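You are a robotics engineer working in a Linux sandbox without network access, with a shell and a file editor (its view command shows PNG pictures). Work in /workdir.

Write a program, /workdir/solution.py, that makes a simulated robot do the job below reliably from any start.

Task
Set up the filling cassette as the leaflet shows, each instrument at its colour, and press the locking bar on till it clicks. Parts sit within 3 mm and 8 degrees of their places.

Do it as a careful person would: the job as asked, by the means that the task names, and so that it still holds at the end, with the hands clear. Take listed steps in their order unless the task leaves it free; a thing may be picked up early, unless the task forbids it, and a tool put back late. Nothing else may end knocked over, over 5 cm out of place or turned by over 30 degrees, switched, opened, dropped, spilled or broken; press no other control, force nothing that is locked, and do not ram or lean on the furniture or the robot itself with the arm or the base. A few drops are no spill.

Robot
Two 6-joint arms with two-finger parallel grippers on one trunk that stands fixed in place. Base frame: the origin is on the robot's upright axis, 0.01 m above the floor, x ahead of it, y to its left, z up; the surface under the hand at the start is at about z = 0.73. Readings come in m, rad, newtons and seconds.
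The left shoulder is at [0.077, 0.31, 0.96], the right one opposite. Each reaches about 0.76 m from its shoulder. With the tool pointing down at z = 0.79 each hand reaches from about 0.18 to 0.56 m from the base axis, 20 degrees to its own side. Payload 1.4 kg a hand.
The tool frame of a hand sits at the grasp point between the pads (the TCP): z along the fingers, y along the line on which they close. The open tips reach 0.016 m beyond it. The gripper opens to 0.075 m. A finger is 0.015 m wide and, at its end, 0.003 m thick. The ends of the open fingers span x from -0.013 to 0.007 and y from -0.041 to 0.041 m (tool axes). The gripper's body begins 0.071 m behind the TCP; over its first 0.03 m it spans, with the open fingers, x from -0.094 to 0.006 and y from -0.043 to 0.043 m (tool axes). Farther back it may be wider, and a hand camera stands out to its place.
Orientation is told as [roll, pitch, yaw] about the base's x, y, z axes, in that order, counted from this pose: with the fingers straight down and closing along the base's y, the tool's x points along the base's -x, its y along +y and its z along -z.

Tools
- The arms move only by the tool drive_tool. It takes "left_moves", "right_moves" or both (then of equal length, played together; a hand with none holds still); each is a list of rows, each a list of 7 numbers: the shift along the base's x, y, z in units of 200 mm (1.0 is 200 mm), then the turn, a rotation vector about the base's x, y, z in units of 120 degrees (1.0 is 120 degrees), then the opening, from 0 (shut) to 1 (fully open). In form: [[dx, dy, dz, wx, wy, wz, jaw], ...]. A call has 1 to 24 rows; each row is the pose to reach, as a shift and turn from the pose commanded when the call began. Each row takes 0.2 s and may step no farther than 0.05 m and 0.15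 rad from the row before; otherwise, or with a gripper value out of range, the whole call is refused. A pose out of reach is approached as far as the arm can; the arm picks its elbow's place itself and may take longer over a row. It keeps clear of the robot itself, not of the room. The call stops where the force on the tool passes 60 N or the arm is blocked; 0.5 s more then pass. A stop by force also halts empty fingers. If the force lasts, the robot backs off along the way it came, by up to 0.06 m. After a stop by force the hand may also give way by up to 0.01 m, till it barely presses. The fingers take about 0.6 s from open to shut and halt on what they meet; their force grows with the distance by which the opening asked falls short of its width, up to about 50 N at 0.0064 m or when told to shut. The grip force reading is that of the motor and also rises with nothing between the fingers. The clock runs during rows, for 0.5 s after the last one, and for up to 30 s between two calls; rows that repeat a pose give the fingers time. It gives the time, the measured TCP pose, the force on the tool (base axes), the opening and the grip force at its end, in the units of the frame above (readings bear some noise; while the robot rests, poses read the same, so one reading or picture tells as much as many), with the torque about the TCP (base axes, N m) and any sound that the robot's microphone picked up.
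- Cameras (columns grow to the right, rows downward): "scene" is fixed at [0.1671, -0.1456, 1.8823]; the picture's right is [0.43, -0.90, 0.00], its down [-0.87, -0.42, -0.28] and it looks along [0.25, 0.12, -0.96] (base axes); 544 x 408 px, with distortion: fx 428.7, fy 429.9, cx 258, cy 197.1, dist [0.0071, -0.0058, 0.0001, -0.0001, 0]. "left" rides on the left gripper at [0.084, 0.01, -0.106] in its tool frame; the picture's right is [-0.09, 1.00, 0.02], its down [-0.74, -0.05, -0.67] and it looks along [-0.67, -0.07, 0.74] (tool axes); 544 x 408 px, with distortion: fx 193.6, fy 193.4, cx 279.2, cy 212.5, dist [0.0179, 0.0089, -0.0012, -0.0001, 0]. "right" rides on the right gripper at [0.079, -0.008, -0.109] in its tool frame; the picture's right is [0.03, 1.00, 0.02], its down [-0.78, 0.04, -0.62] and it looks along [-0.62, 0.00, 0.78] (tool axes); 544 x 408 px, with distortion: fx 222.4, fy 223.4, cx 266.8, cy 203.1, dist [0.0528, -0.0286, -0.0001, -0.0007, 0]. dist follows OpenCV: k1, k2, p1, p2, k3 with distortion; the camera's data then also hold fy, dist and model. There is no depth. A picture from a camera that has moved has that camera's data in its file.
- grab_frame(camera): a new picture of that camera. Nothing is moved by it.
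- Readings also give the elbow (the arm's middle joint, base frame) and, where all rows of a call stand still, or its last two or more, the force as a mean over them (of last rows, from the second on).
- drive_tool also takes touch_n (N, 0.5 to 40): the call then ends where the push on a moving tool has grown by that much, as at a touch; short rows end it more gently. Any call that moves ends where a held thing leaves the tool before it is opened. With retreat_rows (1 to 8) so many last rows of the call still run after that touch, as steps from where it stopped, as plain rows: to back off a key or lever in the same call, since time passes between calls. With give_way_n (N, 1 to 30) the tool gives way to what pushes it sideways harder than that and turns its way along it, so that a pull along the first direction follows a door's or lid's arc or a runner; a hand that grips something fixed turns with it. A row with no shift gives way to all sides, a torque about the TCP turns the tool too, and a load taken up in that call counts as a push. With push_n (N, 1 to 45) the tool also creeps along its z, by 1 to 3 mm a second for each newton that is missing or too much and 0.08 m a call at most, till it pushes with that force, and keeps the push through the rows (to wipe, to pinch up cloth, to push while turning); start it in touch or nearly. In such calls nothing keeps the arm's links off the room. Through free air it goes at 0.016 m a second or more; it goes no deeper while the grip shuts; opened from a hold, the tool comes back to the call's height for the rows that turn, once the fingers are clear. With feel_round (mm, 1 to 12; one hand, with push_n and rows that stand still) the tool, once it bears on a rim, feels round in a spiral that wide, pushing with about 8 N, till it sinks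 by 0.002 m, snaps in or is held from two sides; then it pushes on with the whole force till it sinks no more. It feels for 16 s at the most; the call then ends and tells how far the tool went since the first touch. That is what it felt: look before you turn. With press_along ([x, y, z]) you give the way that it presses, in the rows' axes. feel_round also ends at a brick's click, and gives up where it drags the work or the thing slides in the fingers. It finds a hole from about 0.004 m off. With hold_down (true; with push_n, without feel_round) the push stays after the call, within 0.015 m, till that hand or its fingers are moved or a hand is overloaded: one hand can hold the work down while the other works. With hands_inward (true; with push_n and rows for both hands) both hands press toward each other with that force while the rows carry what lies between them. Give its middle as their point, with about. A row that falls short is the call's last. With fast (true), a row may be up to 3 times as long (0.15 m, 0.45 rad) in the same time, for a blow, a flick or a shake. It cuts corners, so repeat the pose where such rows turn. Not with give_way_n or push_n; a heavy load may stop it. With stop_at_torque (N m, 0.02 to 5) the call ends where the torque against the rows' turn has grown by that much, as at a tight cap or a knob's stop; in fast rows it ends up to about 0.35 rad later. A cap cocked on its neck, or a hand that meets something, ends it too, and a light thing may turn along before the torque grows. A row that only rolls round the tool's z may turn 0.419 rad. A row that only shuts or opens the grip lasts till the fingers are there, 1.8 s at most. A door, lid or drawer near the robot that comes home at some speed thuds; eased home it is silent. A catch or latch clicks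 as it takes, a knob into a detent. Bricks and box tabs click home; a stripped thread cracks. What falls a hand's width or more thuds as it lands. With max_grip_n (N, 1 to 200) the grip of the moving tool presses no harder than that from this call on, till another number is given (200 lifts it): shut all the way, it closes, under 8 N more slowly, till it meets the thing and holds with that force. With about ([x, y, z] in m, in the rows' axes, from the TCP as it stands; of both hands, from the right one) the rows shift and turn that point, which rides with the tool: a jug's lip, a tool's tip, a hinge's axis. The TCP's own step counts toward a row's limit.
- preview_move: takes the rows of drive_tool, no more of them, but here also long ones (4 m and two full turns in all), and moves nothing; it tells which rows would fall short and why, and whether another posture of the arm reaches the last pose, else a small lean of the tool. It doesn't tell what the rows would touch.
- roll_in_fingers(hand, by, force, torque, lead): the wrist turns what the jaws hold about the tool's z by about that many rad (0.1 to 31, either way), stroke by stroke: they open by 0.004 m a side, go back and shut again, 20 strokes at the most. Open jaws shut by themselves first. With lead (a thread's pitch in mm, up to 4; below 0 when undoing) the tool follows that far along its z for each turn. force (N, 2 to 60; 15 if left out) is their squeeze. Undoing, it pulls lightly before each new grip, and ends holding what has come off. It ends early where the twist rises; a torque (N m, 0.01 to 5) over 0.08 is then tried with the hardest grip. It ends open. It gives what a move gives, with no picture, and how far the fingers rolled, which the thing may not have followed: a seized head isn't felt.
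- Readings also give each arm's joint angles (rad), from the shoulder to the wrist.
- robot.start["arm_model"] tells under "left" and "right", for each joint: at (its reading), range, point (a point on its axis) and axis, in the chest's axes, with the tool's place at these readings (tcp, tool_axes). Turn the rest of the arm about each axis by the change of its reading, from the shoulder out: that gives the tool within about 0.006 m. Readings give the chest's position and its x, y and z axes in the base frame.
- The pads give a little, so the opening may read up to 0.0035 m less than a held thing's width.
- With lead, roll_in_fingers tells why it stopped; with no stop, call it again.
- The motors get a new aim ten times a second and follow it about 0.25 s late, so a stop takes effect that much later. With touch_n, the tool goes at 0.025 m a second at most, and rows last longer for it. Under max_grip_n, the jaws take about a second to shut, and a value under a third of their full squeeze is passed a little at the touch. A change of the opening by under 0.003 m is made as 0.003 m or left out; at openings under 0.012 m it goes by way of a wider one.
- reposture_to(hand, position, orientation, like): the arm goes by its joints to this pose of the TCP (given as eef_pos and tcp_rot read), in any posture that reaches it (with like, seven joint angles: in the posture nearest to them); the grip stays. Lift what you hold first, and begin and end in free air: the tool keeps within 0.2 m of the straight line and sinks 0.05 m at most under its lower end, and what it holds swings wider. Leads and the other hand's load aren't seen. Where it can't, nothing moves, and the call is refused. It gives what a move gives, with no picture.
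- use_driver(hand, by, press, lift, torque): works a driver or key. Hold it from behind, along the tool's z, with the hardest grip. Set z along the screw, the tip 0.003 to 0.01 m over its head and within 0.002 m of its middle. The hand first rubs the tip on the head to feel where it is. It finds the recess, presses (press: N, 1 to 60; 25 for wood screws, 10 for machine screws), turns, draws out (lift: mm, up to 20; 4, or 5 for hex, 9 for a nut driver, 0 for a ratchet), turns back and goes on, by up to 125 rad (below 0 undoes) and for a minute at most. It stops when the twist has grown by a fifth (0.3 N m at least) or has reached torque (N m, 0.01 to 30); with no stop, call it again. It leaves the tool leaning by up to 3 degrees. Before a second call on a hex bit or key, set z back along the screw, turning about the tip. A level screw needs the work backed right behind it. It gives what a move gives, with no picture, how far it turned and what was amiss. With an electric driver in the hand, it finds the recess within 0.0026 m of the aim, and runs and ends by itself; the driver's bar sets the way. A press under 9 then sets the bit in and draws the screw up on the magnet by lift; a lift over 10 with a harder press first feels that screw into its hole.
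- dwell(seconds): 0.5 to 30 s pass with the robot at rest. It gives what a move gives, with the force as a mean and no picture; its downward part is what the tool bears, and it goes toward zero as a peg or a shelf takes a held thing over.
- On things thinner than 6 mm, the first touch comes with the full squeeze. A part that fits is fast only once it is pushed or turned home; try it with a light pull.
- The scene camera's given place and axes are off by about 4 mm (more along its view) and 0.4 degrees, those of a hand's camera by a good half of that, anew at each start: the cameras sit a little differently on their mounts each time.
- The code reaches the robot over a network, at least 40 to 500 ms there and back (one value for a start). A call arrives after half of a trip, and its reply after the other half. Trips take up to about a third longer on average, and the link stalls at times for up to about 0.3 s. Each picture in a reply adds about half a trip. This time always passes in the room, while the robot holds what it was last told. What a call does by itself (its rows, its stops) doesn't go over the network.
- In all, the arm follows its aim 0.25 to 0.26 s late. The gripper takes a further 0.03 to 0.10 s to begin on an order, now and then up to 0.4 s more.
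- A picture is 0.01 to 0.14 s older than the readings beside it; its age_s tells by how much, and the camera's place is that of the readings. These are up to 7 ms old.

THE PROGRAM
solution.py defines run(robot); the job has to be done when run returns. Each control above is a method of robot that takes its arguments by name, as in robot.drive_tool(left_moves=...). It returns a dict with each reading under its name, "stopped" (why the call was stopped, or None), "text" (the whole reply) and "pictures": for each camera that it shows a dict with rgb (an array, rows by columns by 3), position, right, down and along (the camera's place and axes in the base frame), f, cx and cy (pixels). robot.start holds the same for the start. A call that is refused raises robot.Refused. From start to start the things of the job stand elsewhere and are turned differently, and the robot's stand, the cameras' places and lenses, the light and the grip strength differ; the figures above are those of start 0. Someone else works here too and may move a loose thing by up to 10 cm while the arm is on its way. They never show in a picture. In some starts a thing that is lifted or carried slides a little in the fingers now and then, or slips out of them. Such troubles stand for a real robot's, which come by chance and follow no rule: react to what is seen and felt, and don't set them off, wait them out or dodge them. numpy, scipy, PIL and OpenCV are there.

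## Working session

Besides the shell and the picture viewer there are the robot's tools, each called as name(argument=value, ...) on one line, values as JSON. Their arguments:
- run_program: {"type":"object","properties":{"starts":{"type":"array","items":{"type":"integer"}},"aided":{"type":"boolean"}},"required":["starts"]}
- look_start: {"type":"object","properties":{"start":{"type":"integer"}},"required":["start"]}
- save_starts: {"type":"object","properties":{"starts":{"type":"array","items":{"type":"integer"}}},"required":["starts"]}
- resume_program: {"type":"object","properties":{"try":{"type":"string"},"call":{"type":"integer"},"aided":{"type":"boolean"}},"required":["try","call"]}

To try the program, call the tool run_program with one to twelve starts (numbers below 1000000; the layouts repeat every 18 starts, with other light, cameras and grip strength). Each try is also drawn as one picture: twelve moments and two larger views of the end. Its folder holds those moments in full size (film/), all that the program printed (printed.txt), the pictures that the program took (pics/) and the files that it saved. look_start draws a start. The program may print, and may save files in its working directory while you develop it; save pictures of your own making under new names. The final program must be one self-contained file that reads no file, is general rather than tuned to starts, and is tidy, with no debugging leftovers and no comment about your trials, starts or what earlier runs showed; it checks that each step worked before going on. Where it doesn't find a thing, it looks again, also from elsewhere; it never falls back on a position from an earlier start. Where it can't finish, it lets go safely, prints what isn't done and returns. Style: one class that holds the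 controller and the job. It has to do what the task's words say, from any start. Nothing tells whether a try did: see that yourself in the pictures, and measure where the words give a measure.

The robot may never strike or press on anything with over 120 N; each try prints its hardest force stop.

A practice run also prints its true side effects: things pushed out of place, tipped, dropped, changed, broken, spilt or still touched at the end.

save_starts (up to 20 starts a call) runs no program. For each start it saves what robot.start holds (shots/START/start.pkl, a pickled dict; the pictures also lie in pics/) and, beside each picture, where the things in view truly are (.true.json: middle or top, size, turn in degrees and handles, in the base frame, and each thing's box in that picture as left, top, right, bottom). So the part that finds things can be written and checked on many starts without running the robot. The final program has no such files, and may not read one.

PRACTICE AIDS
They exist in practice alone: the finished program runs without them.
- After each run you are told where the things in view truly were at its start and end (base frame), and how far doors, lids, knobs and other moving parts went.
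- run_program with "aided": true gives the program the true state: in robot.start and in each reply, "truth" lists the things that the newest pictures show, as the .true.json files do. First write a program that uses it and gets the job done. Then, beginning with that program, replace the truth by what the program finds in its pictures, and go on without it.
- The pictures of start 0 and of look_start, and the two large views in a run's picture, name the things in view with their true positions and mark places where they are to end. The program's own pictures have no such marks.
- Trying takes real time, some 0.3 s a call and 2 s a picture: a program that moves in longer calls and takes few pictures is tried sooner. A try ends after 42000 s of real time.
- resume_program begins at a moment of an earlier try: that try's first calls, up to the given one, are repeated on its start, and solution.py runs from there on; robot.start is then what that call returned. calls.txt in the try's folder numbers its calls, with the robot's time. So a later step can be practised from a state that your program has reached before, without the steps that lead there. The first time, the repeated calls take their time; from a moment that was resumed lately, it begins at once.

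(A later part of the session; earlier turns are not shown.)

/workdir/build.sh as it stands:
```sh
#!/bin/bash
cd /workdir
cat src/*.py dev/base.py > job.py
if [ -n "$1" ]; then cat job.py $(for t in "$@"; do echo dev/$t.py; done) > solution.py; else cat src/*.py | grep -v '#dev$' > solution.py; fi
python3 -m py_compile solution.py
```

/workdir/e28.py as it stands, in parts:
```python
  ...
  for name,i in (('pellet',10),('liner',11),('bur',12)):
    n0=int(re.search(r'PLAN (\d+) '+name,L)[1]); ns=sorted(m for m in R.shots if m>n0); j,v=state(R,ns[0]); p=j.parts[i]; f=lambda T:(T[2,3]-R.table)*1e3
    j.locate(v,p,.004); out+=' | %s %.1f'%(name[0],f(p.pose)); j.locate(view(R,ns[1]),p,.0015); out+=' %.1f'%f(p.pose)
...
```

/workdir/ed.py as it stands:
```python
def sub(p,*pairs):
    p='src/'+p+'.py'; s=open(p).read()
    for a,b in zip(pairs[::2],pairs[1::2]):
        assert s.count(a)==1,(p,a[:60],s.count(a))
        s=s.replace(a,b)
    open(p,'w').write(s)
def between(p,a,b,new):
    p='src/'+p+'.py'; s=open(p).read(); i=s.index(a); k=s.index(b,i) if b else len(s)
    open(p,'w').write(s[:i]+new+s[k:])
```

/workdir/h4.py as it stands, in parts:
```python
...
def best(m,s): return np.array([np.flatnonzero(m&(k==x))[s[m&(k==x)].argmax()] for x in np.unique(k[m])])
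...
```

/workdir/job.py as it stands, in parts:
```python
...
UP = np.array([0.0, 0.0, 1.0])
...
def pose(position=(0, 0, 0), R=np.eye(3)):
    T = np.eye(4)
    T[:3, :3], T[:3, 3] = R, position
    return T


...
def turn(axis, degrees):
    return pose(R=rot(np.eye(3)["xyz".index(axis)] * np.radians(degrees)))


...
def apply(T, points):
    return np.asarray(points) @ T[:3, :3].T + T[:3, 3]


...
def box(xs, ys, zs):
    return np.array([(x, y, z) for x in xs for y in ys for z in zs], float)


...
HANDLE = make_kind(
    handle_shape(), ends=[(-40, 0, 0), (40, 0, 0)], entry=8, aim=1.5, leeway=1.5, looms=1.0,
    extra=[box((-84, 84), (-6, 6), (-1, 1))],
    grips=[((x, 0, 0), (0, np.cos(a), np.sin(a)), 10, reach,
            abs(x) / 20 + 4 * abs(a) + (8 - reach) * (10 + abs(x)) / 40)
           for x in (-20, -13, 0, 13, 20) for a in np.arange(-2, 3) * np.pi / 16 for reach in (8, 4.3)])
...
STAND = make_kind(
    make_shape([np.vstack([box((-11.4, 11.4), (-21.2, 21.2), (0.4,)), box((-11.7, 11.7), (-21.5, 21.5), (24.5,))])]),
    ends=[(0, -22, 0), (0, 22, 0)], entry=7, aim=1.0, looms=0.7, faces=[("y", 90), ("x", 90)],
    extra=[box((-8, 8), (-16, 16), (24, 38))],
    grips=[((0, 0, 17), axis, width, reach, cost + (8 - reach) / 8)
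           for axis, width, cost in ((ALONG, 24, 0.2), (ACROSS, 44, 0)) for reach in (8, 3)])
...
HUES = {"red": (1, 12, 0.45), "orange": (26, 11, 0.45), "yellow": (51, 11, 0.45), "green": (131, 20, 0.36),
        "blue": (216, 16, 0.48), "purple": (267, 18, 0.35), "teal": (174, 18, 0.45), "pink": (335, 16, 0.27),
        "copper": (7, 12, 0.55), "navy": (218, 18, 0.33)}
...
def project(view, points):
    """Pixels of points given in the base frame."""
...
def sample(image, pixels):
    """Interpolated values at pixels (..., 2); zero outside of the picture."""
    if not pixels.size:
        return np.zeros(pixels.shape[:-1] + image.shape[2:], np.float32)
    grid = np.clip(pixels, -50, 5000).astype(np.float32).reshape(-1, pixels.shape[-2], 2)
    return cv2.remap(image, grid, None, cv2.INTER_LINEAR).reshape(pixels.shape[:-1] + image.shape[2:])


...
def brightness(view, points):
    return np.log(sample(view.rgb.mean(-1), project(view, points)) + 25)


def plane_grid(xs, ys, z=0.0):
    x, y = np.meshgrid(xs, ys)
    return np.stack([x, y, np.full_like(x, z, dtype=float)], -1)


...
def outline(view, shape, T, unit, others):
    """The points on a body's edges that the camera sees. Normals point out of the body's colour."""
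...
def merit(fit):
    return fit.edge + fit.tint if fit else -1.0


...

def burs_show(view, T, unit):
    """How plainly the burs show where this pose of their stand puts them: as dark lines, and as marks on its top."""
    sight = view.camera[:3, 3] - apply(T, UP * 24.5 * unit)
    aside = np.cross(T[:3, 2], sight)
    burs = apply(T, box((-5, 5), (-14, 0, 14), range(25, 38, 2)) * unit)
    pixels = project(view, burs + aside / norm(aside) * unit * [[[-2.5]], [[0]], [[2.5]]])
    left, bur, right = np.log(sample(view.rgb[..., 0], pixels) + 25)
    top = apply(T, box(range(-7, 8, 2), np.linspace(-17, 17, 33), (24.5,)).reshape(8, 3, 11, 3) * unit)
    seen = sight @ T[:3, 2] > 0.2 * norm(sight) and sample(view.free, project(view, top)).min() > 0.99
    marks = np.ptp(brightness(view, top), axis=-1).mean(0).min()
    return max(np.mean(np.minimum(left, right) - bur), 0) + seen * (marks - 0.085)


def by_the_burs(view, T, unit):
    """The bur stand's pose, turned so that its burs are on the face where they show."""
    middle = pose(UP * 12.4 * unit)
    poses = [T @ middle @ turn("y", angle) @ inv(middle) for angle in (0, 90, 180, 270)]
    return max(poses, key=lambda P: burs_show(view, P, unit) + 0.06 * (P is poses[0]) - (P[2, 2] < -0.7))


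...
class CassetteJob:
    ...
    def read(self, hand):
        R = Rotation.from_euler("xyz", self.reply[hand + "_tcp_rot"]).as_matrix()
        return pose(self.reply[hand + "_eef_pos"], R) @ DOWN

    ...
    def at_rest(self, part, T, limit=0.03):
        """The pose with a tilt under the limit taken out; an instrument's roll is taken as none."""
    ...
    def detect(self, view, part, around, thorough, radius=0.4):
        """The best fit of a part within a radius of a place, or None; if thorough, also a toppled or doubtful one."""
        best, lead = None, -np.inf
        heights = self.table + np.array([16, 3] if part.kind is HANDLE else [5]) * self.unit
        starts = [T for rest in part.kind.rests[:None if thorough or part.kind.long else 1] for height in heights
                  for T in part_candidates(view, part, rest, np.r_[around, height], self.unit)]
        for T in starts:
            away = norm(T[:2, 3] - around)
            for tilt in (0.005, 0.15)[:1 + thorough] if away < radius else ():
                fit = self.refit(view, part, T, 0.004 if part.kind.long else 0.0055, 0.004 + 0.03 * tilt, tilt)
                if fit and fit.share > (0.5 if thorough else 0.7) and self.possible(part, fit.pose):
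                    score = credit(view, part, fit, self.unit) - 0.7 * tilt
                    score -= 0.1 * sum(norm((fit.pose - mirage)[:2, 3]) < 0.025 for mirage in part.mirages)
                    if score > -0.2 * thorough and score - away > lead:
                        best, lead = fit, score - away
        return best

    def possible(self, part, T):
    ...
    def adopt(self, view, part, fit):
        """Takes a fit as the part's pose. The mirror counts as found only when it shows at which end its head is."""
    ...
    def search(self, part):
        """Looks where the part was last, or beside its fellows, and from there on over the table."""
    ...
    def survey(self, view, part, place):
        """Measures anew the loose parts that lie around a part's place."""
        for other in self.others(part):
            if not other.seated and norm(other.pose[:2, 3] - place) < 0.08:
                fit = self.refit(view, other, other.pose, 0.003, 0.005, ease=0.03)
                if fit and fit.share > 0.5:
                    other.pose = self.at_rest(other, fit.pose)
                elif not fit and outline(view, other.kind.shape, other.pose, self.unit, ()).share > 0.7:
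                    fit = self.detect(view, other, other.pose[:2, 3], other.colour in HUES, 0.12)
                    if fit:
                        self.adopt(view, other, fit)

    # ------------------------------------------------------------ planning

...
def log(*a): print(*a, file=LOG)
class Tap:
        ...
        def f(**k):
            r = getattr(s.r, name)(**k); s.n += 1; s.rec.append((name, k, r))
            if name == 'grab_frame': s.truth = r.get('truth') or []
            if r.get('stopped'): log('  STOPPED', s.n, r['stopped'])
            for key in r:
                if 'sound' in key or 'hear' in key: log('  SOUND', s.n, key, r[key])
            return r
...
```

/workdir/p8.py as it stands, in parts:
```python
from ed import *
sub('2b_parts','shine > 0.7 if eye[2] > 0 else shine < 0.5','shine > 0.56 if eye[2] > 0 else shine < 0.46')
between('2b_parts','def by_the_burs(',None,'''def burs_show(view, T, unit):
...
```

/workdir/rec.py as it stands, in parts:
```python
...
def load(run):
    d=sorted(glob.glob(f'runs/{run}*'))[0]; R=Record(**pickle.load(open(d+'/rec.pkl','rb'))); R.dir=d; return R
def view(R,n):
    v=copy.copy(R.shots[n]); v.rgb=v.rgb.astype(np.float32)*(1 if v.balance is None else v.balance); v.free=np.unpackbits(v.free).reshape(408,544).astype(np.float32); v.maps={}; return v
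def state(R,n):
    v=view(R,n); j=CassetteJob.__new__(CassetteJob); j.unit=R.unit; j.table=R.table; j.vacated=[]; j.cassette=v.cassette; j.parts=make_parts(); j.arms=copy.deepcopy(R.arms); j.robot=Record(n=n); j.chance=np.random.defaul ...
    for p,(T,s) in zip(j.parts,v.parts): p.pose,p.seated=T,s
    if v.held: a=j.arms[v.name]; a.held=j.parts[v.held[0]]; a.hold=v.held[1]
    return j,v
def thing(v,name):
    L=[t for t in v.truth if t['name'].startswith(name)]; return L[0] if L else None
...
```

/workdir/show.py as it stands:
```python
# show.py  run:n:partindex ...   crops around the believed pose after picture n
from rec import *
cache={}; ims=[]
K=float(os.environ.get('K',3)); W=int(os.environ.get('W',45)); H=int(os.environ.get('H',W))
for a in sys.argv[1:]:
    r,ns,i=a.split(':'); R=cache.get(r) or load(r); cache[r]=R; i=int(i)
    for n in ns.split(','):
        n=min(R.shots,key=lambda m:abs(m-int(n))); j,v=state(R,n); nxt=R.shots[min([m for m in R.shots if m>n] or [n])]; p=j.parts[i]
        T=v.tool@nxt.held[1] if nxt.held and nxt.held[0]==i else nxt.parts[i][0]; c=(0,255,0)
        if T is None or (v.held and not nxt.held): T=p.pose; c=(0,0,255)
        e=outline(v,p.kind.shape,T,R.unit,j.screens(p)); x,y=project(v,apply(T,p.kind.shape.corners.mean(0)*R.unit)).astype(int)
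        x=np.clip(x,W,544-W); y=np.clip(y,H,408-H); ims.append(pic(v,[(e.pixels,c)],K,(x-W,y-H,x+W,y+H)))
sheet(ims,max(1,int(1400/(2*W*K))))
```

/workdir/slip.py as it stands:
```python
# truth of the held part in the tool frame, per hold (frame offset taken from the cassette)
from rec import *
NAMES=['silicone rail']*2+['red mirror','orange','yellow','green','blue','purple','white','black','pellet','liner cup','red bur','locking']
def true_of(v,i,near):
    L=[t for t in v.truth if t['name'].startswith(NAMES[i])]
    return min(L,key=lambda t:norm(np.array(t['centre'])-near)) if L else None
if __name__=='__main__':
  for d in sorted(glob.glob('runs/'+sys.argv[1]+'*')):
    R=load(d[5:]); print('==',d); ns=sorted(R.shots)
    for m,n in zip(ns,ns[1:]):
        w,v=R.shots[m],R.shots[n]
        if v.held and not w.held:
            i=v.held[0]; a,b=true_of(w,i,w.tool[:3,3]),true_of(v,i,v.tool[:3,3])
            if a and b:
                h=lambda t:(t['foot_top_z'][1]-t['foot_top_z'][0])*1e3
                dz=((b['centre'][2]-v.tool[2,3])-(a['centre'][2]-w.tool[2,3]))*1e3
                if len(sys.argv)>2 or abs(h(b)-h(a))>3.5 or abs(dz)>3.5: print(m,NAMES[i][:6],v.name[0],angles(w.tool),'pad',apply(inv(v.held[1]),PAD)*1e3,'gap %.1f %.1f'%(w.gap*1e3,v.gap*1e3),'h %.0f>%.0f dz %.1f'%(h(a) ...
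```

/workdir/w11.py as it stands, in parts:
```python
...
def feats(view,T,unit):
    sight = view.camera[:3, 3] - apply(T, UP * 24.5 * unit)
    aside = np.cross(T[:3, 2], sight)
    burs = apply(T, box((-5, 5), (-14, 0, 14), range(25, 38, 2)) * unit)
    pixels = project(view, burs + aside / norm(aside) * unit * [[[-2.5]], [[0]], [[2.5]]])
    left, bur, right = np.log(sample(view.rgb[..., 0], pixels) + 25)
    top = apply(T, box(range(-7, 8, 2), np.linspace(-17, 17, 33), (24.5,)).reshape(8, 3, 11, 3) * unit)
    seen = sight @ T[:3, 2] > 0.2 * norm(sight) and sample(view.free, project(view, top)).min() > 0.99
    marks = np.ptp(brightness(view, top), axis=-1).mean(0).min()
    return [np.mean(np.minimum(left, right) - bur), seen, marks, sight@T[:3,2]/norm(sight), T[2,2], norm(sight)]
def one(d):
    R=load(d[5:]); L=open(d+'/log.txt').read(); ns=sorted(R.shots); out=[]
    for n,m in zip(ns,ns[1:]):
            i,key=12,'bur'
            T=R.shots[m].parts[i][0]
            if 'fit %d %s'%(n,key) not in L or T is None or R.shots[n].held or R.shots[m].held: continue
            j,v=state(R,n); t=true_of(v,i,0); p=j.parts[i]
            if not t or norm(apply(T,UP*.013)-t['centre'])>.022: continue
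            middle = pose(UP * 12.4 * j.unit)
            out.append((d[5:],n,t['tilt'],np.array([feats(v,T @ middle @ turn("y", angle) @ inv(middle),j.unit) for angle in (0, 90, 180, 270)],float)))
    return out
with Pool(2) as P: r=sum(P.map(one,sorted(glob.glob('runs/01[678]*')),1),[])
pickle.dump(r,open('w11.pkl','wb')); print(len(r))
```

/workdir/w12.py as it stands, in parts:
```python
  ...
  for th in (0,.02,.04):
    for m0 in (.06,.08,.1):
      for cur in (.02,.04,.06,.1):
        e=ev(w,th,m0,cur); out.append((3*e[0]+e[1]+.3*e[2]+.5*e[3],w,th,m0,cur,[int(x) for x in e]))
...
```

View /workdir/v/a.png

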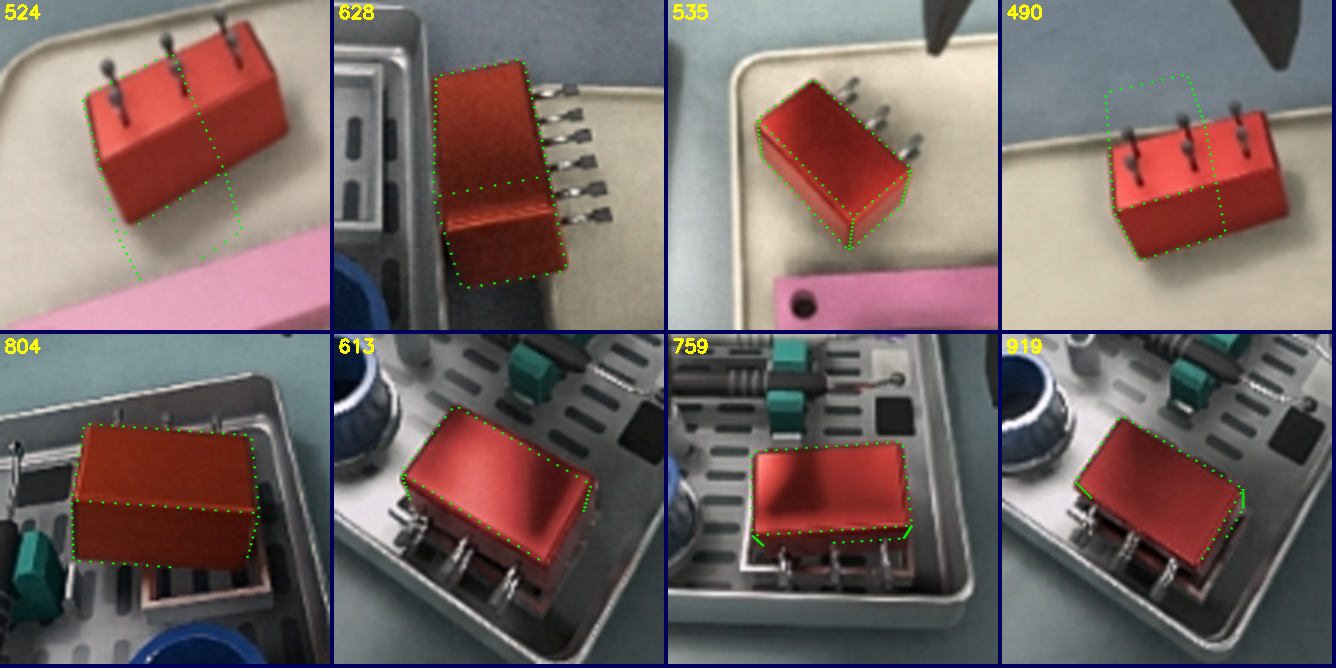

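```bash
cd /workdir && python3 - <<'EOF'
s=open('w11.py').read()
s=s.replace("marks = np.ptp(brightness(view, top), axis=-1).mean(0).min()","light = np.log(sample(view.rgb[..., 0], project(view, top)) + 25); marks = np.median((light[..., [0, -1]].min(-1) - light.min(-1)).mean(0))")
open('w11.py','w').write(s)
s=open('w12.py').read()
s=s.replace("(.06,.08,.1)","(.03,.04,.06,.08,.1,.12)").replace("(.02,.04,.06,.1)","(.01,.02,.04)")
open('w12.py','w').write(s)
EOF
OMP_NUM_THREADS=1 python3 w11.py; python3 w12.py; python3 - <<'EOF'
import pickle, numpy as np
r=pickle.load(open('/workdir/w11.pkl','rb'))
F=np.array([x[3] for x in r]); c=np.cos(np.radians([x[2] for x in r])); up=c>.7
np.set_printoptions(precision=3,suppress=True)
m=(F[...,4]>.7)&(F[...,1]>0)
print(np.percentile(F[m&up[:,None]][:,2],[0,2,5,10,50]),np.percentile(F[m&~up[:,None]][:,2],[50,90,95,98,100]))
m=(abs(F[...,4])<.5)&(F[...,1]>0)
print(np.percentile(F[m&up[:,None]][:,2],[50,90,95,98,100]))
EOF
```

```text
255
184 71
(np.float64(26.0), 1, 0, 0.03, 0.02, [6, 2, 15, 3])
(np.float64(26.0), 2, 0, 0.03, 0.02, [6, 2, 15, 3])
(np.float64(26.3), 0.5, 0, 0.03, 0.02, [6, 2, 16, 3])
(np.float64(26.3), 2, 0.02, 0.03, 0.02, [6, 2, 16, 3])
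(np.float64(26.6), 1, 0.02, 0.03, 0.02, [6, 2, 17, 3])
(np.float64(26.9), 2, 0.04, 0.03, 0.02, [6, 2, 18, 3])
(np.float64(27.2), 0.5, 0.02, 0.03, 0.02, [6, 2, 19, 3])
(np.float64(27.2), 1, 0.04, 0.03, 0.02, [6, 2, 19, 3])
(np.float64(27.5), 0.5, 0.04, 0.03, 0.02, [6, 2, 20, 3])
(np.float64(27.8), 0.25, 0, 0.03, 0.02, [6, 2, 21, 3])
(np.float64(29.0), 0.25, 0.02, 0.03, 0.02, [6, 2, 25, 3])
(np.float64(29.9), 0.25, 0.04, 0.03, 0.02, [6, 2, 28, 3])
(np.float64(37.3), 0, 0, 0.03, 0.02, [6, 2, 51, 4])
(np.float64(37.3), 0, 0.02, 0.03, 0.02, [6, 2, 51, 4])
(np.float64(37.3), 0, 0.04, 0.03, 0.02, [6, 2, 51, 4])
(np.int64(11), np.int64(3), np.int64(35), np.int64(3)) (np.int64(46), np.int64(3), np.int64(83), np.int64(3))
('016_start38', 36, 0) [-0.04  0.   -1.    0.  ] [ 1. -0. -1.  0.] | cur [-0.01  1.    0.02  0.65  1.    0.28]
('016_start38', 370, 0) [-0.05  0.   -1.    0.  ] [ 1.  0. -1. -0.] | cur [-0.03  1.    0.01  0.74  1.    0.2 ]
('016_start40', 37, 0) [-0.06  0.   -1.    0.  ] [ 1.  0. -1. -0.] | cur [0.   1.   0.   0.71 1.   0.26]
('016_start40', 524, 0) [-0.06  0.   -1.    0.  ] [ 1.  0. -1. -0.] | cur [-0.03  1.    0.    0.74  1.    0.18]
('016_start40', 550, 0) [-0.05 -0.07 -1.    0.  ] [ 1. -0. -1.  0.] | cur [-0.02  1.    0.01  0.76  1.    0.19]
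('017_start19', 628, 71) [-0.06  0.   -1.    0.  ] [ 0.91 -0.35 -0.91  0.35] | cur [-0.02  1.    0.    0.59  0.91  0.2 ]
('017_start38', 36, 0) [-0.04  0.   -1.    0.  ] [ 1. -0. -1.  0.] | cur [-0.05  1.    0.02  0.65  1.    0.28]
('017_start38', 490, 0) [-0.93  0.   -0.07  0.  ] [-1.  0.  1. -0.] | cur [ 0.05  0.    0.   -0.79 -1.    0.21]
('018_start20', 610, 0) [-0.05  0.   -1.    0.  ] [ 1.  0. -1. -0.] | cur [-0.01  1.    0.01  0.76  1.    0.2 ]
('018_start20', 622, 0) [-0.05  0.   -1.    0.  ] [ 1.  0. -1. -0.] | cur [-0.01  1.    0.01  0.68  1.    0.23]
('018_start22', 422, 0) [-0.02 -0.08 -1.    0.  ] [ 1.  0. -1. -0.] | cur [-0.13  1.    0.04  0.69  1.    0.22]
('018_start28', 759, 102) [-0.06  0.   -1.    0.  ] [ 0.94  0.34 -0.94 -0.34] | cur [-0.15  1.    0.    0.97  0.94  0.17]
('018_start38', 36, 0) [-0.03  0.   -1.    0.  ] [ 1. -0. -1.  0.] | cur [-0.07  1.    0.03  0.65  1.    0.28]
('018_start38', 246, 0) [-0.05  0.   -1.    0.  ] [ 1.  0. -1. -0.] | cur [-0.01  1.    0.01  0.72  1.    0.27]
('018_start38', 434, 0) [-0.05  0.   -1.    0.  ] [ 1. -0. -1.  0.] | cur [0.   1.   0.01 0.75 1.   0.24]
('018_start38', 1111, 90) [ 0.02  0.   -1.   -0.01] [ 1. -0. -1.  0.] | cur [-0.11  0.    0.    0.78  1.    0.2 ]
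[0.    0.007 0.016 0.022 0.114] [0.002 0.011 0.013 0.017 0.022]
[0.006 0.012 0.017 0.027 0.043]
```

```bash
cd /workdir && K=3 W=55 OMP_NUM_THREADS=1 python3 show.py 016_start38:36,370:12 016_start40:37,550:12 018_start20:610,622:12 018_start22:422:12 018_start38:1111:12; python3 - <<'EOF'
s=open('w11.py').read()
s=s.replace("box(range(-7, 8, 2), np.linspace(-17, 17, 33), (24.5,)).reshape(8, 3, 11, 3)","plane_grid(np.arange(-8, 9), np.arange(-18, 19), 24.5)")
s=s.replace("np.median((light[..., [0, -1]].min(-1) - light.min(-1)).mean(0))","np.percentile(cv2.morphologyEx(light, cv2.MORPH_BLACKHAT, np.ones((9, 1)))[4:-4], 93)")
open('w11.py','w').write(s)
EOF
cat >> w12.py <<'EOF'
np.set_printoptions(precision=3,suppress=True)
m=(F[...,4]>.7)&(F[...,1]>0)
print(np.percentile(F[m&up[:,None]][:,2],[0,2,5,10,50]),np.percentile(F[m&~up[:,None]][:,2],[50,90,95,98,100]))
m=(abs(F[...,4])<.5)&(F[...,1]>0)
print(np.percentile(F[m&up[:,None]][:,2],[50,90,95,98,100]))
EOF
OMP_NUM_THREADS=1 python3 w11.py; python3 w12.py
```

```text
255
184 71
(np.float64(22.1), 0.5, 0, 0.04, 0.01, [3, 7, 7, 8])
(np.float64(22.1), 1, 0, 0.04, 0.01, [3, 7, 7, 8])
(np.float64(22.1), 1, 0.02, 0.04, 0.01, [3, 7, 7, 8])
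(np.float64(22.1), 2, 0, 0.04, 0.01, [3, 7, 7, 8])
(np.float64(22.1), 2, 0.02, 0.04, 0.01, [3, 7, 7, 8])
(np.float64(22.7), 0.25, 0, 0.04, 0.01, [3, 7, 9, 8])
(np.float64(22.7), 0.5, 0.02, 0.04, 0.01, [3, 7, 9, 8])
(np.float64(22.7), 1, 0.04, 0.04, 0.01, [3, 7, 9, 8])
(np.float64(22.7), 2, 0.04, 0.04, 0.01, [3, 7, 9, 8])
(np.float64(23.1), 0.5, 0, 0.06, 0.01, [4, 6, 7, 6])
(np.float64(23.1), 1, 0, 0.06, 0.01, [4, 6, 7, 6])
(np.float64(23.1), 1, 0.02, 0.06, 0.01, [4, 6, 7, 6])
(np.float64(23.1), 2, 0, 0.06, 0.01, [4, 6, 7, 6])
(np.float64(23.1), 2, 0.02, 0.06, 0.01, [4, 6, 7, 6])
(np.float64(23.2), 0.25, 0.02, 0.04, 0.01, [3, 7, 9, 9])
(np.int64(2), np.int64(14), np.int64(16), np.int64(15)) (np.int64(5), np.int64(5), np.int64(25), np.int64(5))
('016_start40', 37, 0) [-0.05  0.   -1.    0.  ] [ 1.  0. -1. -0.] | cur [0.   1.   0.01 0.71 1.   0.26]
('016_start40', 524, 0) [-0.05  0.   -1.    0.  ] [ 1.  0. -1. -0.] | cur [-0.03  1.    0.01  0.74  1.    0.18]
('016_start40', 550, 0) [-0.01 -0.03 -1.    0.  ] [ 1. -0. -1.  0.] | cur [-0.02  1.    0.05  0.76  1.    0.19]
('017_start19', 628, 71) [-0.06  0.   -1.    0.  ] [ 0.91 -0.35 -0.91  0.35] | cur [-0.02  1.    0.    0.59  0.91  0.2 ]
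('018_start20', 622, 0) [-0.01  0.   -1.    0.  ] [ 1.  0. -1. -0.] | cur [-0.01  1.    0.05  0.68  1.    0.23]
('018_start20', 626, 0) [ 0.27  0.28 -1.    0.  ] [ 1. -0. -1.  0.] | cur [-0.07  1.    0.33  0.78  1.    0.15]
('018_start28', 613, 94) [ 0.14  0.04 -1.    0.  ] [ 1.  0. -1. -0.] | cur [-0.1   1.    0.2   0.91  1.    0.18]
('018_start28', 622, 94) [ 0.02 -0.01 -1.    0.  ] [ 1. -0. -1.  0.] | cur [-0.09  1.    0.08  0.83  1.    0.17]
('018_start28', 695, 94) [ 0.05  0.   -1.    0.  ] [ 1.    0.04 -1.   -0.04] | cur [-0.05  1.    0.11  0.9   1.    0.18]
('018_start28', 759, 102) [ 0.15  0.   -1.    0.  ] [ 0.94  0.34 -0.94 -0.34] | cur [-0.15  1.    0.21  0.97  0.94  0.17]
[0.005 0.067 0.093 0.107 0.163] [0.023 0.05  0.084 0.184 0.209]
[0.019 0.04  0.051 0.054 0.363]
```

View /workdir/v/a.png

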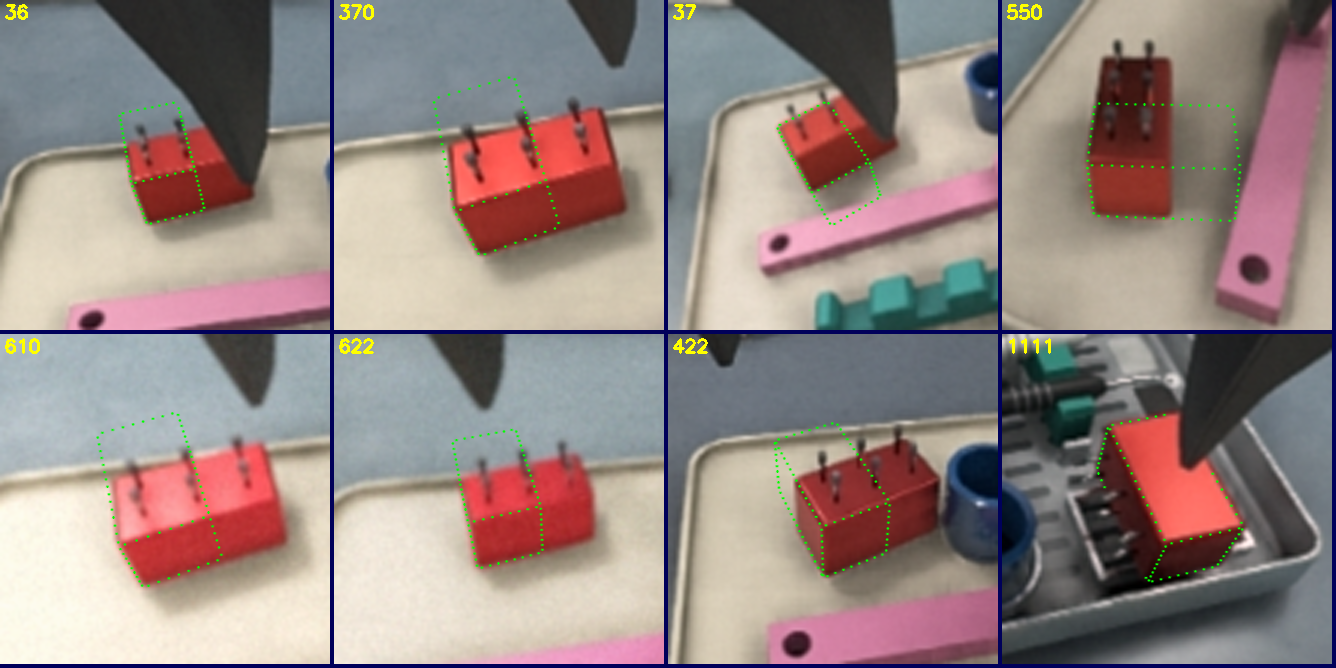

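```bash
cd /workdir && python3 - <<'EOF'
from ed import *
between('2b_parts','def burs_show',None,'''def burs_show(view, T, unit):
    """How plainly the burs show where this pose of their stand puts them: as dark lines, and as marks on its top."""
    red, sight = np.log(view.rgb[..., 0] + 25), view.camera[:3, 3] - apply(T, UP * 24.5 * unit)
    aside = np.cross(T[:3, 2], sight)
    burs = apply(T, box((-5, 5), (-14, 0, 14), range(25, 38, 2)) * unit)
    left, bur, right = sample(red, project(view, burs + aside / norm(aside) * unit * [[[-2.5]], [[0]], [[2.5]]]))
    top = project(view, apply(T, box(range(-7, 8, 2), np.linspace(-17, 17, 33), (24.5,)) * unit))
    seen = sight @ T[:3, 2] > 0.2 * norm(sight) and sample(view.free, top).mean() > 0.9
    thirds = sample(red, top).reshape(8, 3, 11)
    marks = np.median((thirds[..., [0, -1]].min(-1) - thirds.min(-1)).mean(0))
    return max(np.mean(np.minimum(left, right) - bur), 0) + seen * (marks - 0.04)


def by_the_burs(view, T, unit):
    """The bur stand's pose, turned so that its burs are on the face where they show."""
    middle = pose(UP * 12.4 * unit)
    poses = [T @ middle @ turn("y", angle) @ inv(middle) for angle in (0, 90, 180, 270)]
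    return max(poses, key=lambda P: burs_show(view, P, unit) + 0.017 * (P is poses[0]) - (P[2, 2] < -0.7))
''')
sub('3b_job','fit.share > (0.5 if thorough else 0.7) and','fit.share > 0.5 and','''                        best, lead = fit, score - away
        return best
''','''                        best, lead = fit, score - away
        return best if best and (thorough or best.share > 0.7) else None
''',
'''                if fit and fit.share > 0.5:
                    other.pose = self.at_rest(other, fit.pose)
                elif not fit and outline(view, other.kind.shape, other.pose, self.unit, ()).share > 0.7:
                    fit = self.detect(view, other, other.pose[:2, 3], other.colour in HUES, 0.12)
                    if fit:
                        self.adopt(view, other, fit)
''','''                if fit and fit.share > 0.5:
                    other.pose = self.at_rest(other, fit.pose)
                doubtful = not fit or other.kind is STAND and fit.edge < 0.55
                if doubtful and outline(view, other.kind.shape, other.pose, self.unit, ()).share > 0.7:
                    rival = self.detect(view, other, other.pose[:2, 3], other.colour in HUES, 0.12)
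                    if merit(rival) > merit(fit) + 0.1:
                        self.adopt(view, other, rival)
''')
EOF
./build.sh full drop; OMP_NUM_THREADS=1 python3 w9.py; cat rec.py | head -40; cat h2.py | head -50
```

```text
cup0 184 [0.12 0.15 0.19 0.21 0.22 0.23 0.25 0.26 0.28 0.3  0.32 0.34 0.38] ('016_start39', 37) ('017_start21', 444)
cup1 25 [0.17 0.17 0.2  0.25 0.3  0.35 0.45 0.57 0.84 0.99 1.1  1.3  1.31] ('018_start38', 476) ('018_start21', 411)
cup2 39 [0.63 0.65 0.75 0.78 0.81 0.84 0.88 0.92 0.93 0.95 0.96 0.98 0.98] ('017_start19', 515) ('018_start23', 490)
ok0 184 [0. 0. 1. 1. 1. 1. 1. 1. 1. 1. 1. 1. 1.] ('016_start38', 36) ('018_start38', 436)
ok1 71 [0.  0.4 1.  1.  1.  1.  1.  1.  1.  1.  1.  1.  1. ] ('017_start19', 628) ('018_start38', 1113)
[('016_start38', 36), ('016_start38', 370), ('016_start40', 37), ('016_start40', 524), ('016_start40', 550), ('017_start19', 628), ('017_start38', 36), ('017_start38', 490), ('018_start20', 36), ('018_start20', 610), ('018_start20', 622), ('018_start28', 759)]
import os,sys; os.environ['OFFLINE']='1'
from job import *
import pickle,glob,time
from tomo import stack
np.set_printoptions(precision=1,suppress=True,linewidth=200)
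def load(run):
    d=sorted(glob.glob(f'runs/{run}*'))[0]; R=Record(**pickle.load(open(d+'/rec.pkl','rb'))); R.dir=d; return R
def view(R,n):
    v=copy.copy(R.shots[n]); v.rgb=v.rgb.astype(np.float32)*(1 if v.balance is None else v.balance); v.free=np.unpackbits(v.free).reshape(408,544).astype(np.float32); v.maps={}; return v
def state(R,n):
    v=view(R,n); j=CassetteJob.__new__(CassetteJob); j.unit=R.unit; j.table=R.table; j.vacated=[]; j.cassette=v.cassette; j.parts=make_parts(); j.arms=copy.deepcopy(R.arms); j.robot=Record(n=n); j.chance=np.random.default_rng(0)
    for p,(T,s) in zip(j.parts,v.parts): p.pose,p.seated=T,s
    if v.held: a=j.arms[v.name]; a.held=j.parts[v.held[0]]; a.hold=v.held[1]
    return j,v
def thing(v,name):
    L=[t for t in v.truth if t['name'].startswith(name)]; return L[0] if L else None
def pic(v,marks=(),k=1.5,crop=(0,0,544,240)):
    x0,y0,x1,y1=crop; im=cv2.resize(np.clip(v.rgb[y0:y1,x0:x1,::-1],0,255).astype(np.uint8),None,fx=k,fy=k,interpolation=cv2.INTER_CUBIC)
    for px,c in marks:
        for p in px: cv2.circle(im,tuple(np.round(((p-[x0,y0]+.5)*k-.5)*8).astype(int).tolist()),5,c,-1,cv2.LINE_AA,3)
    im=np.ascontiguousarray(im[::-1,::-1]); cv2.putText(im,str(v.n),(4,18),0,.6,(0,255,255),2); return im
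def sheet(ims,cols=2,name='a'): cv2.imwrite(f'v/{name}.png',stack([ims[i:i+cols] for i in range(0,len(ims),cols)]))
if __name__=='__main__':
    R=load(sys.argv[1]); ns=[min(R.shots,key=lambda m:abs(m-int(n))) for n in sys.argv[2:]]; big=len(ns)<=6
    sheet([pic(view(R,n),k=1.5 if big else 1) for n in ns],2 if big else 3)
from slip import *
from multiprocessing import Pool
import job
cv2.setNumThreads(1)
B=pickle.load(open('h1.pkl','rb'))
def one(k):
    o=B[k]; j,v=state(o['R'],o['n']); p=j.parts[10]; t=true_of(v,10,0); fits=[]; out=[]
    job.log_fit=lambda v,p,g,f: fits.append(f)
    j.detect(v,p,o['aim'],True); c=thing(v,'filling'); off=np.r_[v.cassette[:2,3]-c['centre'][:2],0] if c else np.zeros(3)
    for f in fits:
        if f and f.edge>.22 and f.share>.5 and j.possible(p,f.pose):
            f.d=norm((apply(f.pose,UP*17*j.unit)-t['centre']-off)[:2])*1e3 if t else 999; f.k=k; f.t=t; out.append(f)
    return out
with Pool(2) as P: r=P.map(one,range(len(B)),1)
pickle.dump(r,open('h2.pkl','wb'))
```

```bash
cd /workdir && cat > w13.py <<'EOF'
from slip import *
import re
from multiprocessing import Pool
cv2.setNumThreads(1)
def one(d):
    R=load(d[5:]); L=open(d+'/log.txt').read(); out=[]
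    first=int(re.search(r'PLAN (\d+)',L)[1])
    for n in sorted({int(x) for x in re.findall(r'found (\d+) (?:rail|pellet|liner|bur|lock)',L) if int(x)<=first}):
        j,v=state(R,n); fell=[p for p in j.parts if p.kind is not HANDLE]
        place=np.array(re.findall(r'search .*\[ *(\S+) +(\S+?) *\]',L[:L.index('found %d '%n)])[-1],float)/1e3
        for p in sorted(fell,key=lambda f:f.colour not in HUES):
            if p.pose is None:
                i=next(i for i,q in enumerate(j.parts) if q is p)
                j.adopt(v,p,j.detect(v,p,place,False)); was='found %d %s'%(n,p.name) in L
                if p.pose is None:
                    if was: out.append((d[5:],n,p.name,'not now'))
                    continue
                t=true_of(v,i,p.pose[:3,3]); yaw=np.degrees(np.arctan2(p.pose[1,0],p.pose[0,0]))
                if not t or norm((p.pose[:3,3]-t['centre'])[:2])>.015 or abs(p.pose[2,2]-np.cos(np.radians(t['tilt'])))>.4: out.append((d[5:],n,p.name,'WRONG'))
                elif i==12: out.append(round((yaw-t['yaw']+45)%180-45))
    return out
with Pool(2) as P: print(sum(P.map(one,sorted(glob.glob('runs/01[678]*')),1),[]))
EOF
time OMP_NUM_THREADS=1 python3 w13.py 2>&1 | tail -5
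```

```text
[('016_start38', 36, 'rail', 'WRONG'), ('016_start38', 36, 'rail', 'WRONG'), ('016_start38', 36, 'liner cup', 'WRONG'), ('016_start38', 36, 'bur stand', 'not now'), ('016_start38', 36, 'locking bar', 'WRONG'), ('016_start38', 44, 'pellet holder', 'WRONG'), 0, ('016_start40', 37, 'bur stand', 'not now'), ('016_start40', 37, 'pellet holder', 'not now'), ('016_start41', 36, 'rail', 'not now'), ('016_start41', 36, 'locking bar', 'WRONG'), 0, 0, ('016_start43', 36, 'rail', 'WRONG'), ('016_start43', 36, 'rail', 'WRONG'), ('016_start43', 36, 'liner cup', 'WRONG'), ('016_start43', 36, 'locking bar', 'WRONG'), ('016_start43', 44, 'bur stand', 'WRONG'), ('016_start43', 44, 'pellet holder', 'WRONG'), ('016_start44', 36, 'rail', 'WRONG'), ('016_start44', 36, 'rail', 'WRONG'), ('016_start44', 36, 'liner cup', 'WRONG'), ('016_start44', 36, 'bur stand', 'WRONG'), ('016_start44', 36, 'locking bar', 'WRONG'), ('016_start44', 36, 'pellet holder', 'WRONG'), 4, ('016_start46', 36, 'rail', 'not now'), -1, ('016_start47', 37, 'rail', 'WRONG'), ('016_start47', 37, 'rail', 'not now'), ('016_start47', 37, 'liner cup', 'WRONG'), ('016_start47', 37, 'bur stand', 'WRONG'), ('016_start47', 37, 'locking bar', 'WRONG'), ('016_start47', 37, 'pellet holder', 'WRONG'), ('016_start47', 43, 'rail', 'WRONG'), 2, ('016_start49', 37, 'rail', 'not now'), 2, ('017_start19', 36, 'rail', 'not now'), 1, ('017_start21', 37, 'rail', 'not now'), 0, ('017_start23', 36, 'bur stand', 'not now'), ('017_start23', 36, 'locking bar', 'WRONG'), ('017_start38', 36, 'rail', 'WRONG'), ('017_start38', 36, 'rail', 'WRONG'), ('017_start38', 36, 'liner cup', 'WRONG'), ('017_start38', 36, 'bur stand', 'not now'), ('017_start38', 36, 'locking bar', 'WRONG'), ('017_start38', 44, 'pellet holder', 'WRONG'), ('018_start19',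 36, 'rail', 'not now'), 2, ('018_start20', 36, 'rail', 'WRONG'), ('018_start20', 36, 'rail', 'WRONG'), ('018_start20', 36, 'liner cup', 'WRONG'), ('018_start20', 36, 'bur stand', 'not now'), ('018_start20', 36, 'locking bar', 'WRONG'), ('018_start20', 44, 'pellet holder', 'WRONG'), ('018_start21', 37, 'rail', 'not now'), 1, ('018_start22', 37, 'bur stand', 'not now'), ('018_start23', 36, 'bur stand', 'not now'), ('018_start23', 36, 'locking bar', 'WRONG'), ('018_start24', 37, 'rail', 'not now'), 0, ('018_start28', 37, 'rail', 'not now'), -1, ('018_start38', 36, 'rail', 'WRONG'), ('018_start38', 36, 'rail', 'WRONG'), ('018_start38', 36, 'liner cup', 'WRONG'), ('018_start38', 36, 'bur stand', 'not now'), ('018_start38', 36, 'locking bar', 'WRONG'), ('018_start38', 44, 'pellet holder', 'WRONG')]
real	1m51.162s
user	3m29.023s
sys	0m8.064s
```

```bash
cd /workdir && python3 - <<'EOF'
s=open('w13.py').read()
s=s.replace("    first=int","    c=next(thing(v,'filling') for v in R.shots.values() if thing(v,'filling'))\n    first=int")
s=s.replace("(p.pose[:3,3]-t['centre'])[:2]","(p.pose[:3,3]-t['centre']-v.cassette[:3,3]+c['centre'])[:2]").replace("if was:","if was and i>1:")
open('w13.py','w').write(s)
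EOF
time OMP_NUM_THREADS=1 python3 w13.py 2>&1 | tail -5
```

```text
[('016_start38', 36, 'rail', 'WRONG'), ('016_start38', 36, 'rail', 'WRONG'), ('016_start38', 36, 'bur stand', 'not now'), ('016_start38', 44, 'pellet holder', 'WRONG'), 0, ('016_start40', 37, 'bur stand', 'not now'), ('016_start40', 37, 'pellet holder', 'not now'), ('016_start41', 36, 'locking bar', 'WRONG'), 0, ('016_start42', 37, 'rail', 'WRONG'), ('016_start42', 37, 'rail', 'WRONG'), ('016_start42', 37, 'liner cup', 'WRONG'), ('016_start42', 37, 'bur stand', 'WRONG'), ('016_start42', 37, 'locking bar', 'WRONG'), ('016_start42', 47, 'pellet holder', 'WRONG'), ('016_start43', 36, 'rail', 'WRONG'), -2, ('016_start43', 44, 'pellet holder', 'WRONG'), -1, 4, -1, -1, 2, 2, 1, 0, ('017_start23', 36, 'bur stand', 'not now'), ('017_start23', 36, 'locking bar', 'WRONG'), ('017_start38', 36, 'rail', 'WRONG'), ('017_start38', 36, 'rail', 'WRONG'), ('017_start38', 36, 'bur stand', 'not now'), ('017_start38', 44, 'pellet holder', 'WRONG'), 2, ('018_start20', 36, 'rail', 'WRONG'), ('018_start20', 36, 'bur stand', 'not now'), ('018_start20', 44, 'pellet holder', 'WRONG'), 1, ('018_start22', 37, 'bur stand', 'not now'), ('018_start23', 36, 'bur stand', 'not now'), ('018_start23', 36, 'locking bar', 'WRONG'), 0, -1, ('018_start38', 36, 'rail', 'WRONG'), ('018_start38', 36, 'rail', 'WRONG'), ('018_start38', 36, 'bur stand', 'not now'), ('018_start38', 44, 'pellet holder', 'WRONG')]
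real	1m41.677s
user	3m10.333s
sys	0m7.482s
```

```bash
cd /workdir && ./build.sh full && cat fin.py
```

```text
# true end offsets in the cassette frame (mm) vs. the program's own verdicts
from slip import *
import re
for d in sorted(glob.glob('runs/'+sys.argv[1]+'*')):
    R=load(d[5:]); v=R.shots[max(R.shots)]; c=thing(v,'filling'); u=c['size'][0]/290; L=open(d+'/log.txt').read()
    C=pose(c['centre'])@turn('z',c['yaw']); P=make_parts(); E=[]
    for i,p in enumerate(P):
        t=true_of(v,i,apply(C,p.place*u)); E.append((apply(inv(C),t['centre'])-p.place*u)[:2]*1e3 if t else [99,99])
    E=np.array(E); J=[]
    for i in range(2,10):
        m=re.findall(r'JUDGE (\d+) %s True \[ *(\S+)'%P[i].name,L)
        if m: s=np.sign(apply(inv(R.shots[int(m[0][0])].cassette),R.shots[int(m[0][0])].camera[:3,3])[1]); J.append([E[i,1],float(m[0][1]),float(m[-1][1]),s])
    J=np.array(J)
    if len(J): print(d[-2:],'true',J[:,0],'first-true %.1f last-true %.1f side %.1f'%((J[:,1]-J[:,0]).mean(),(J[:,2]-J[:,0]).mean(),J[:,3].mean()),'rails/bar y %.1f'%E[[0,1,13],1][abs(E[[0,1,13],1])<5].mean(),'small',*E[10:13])
```

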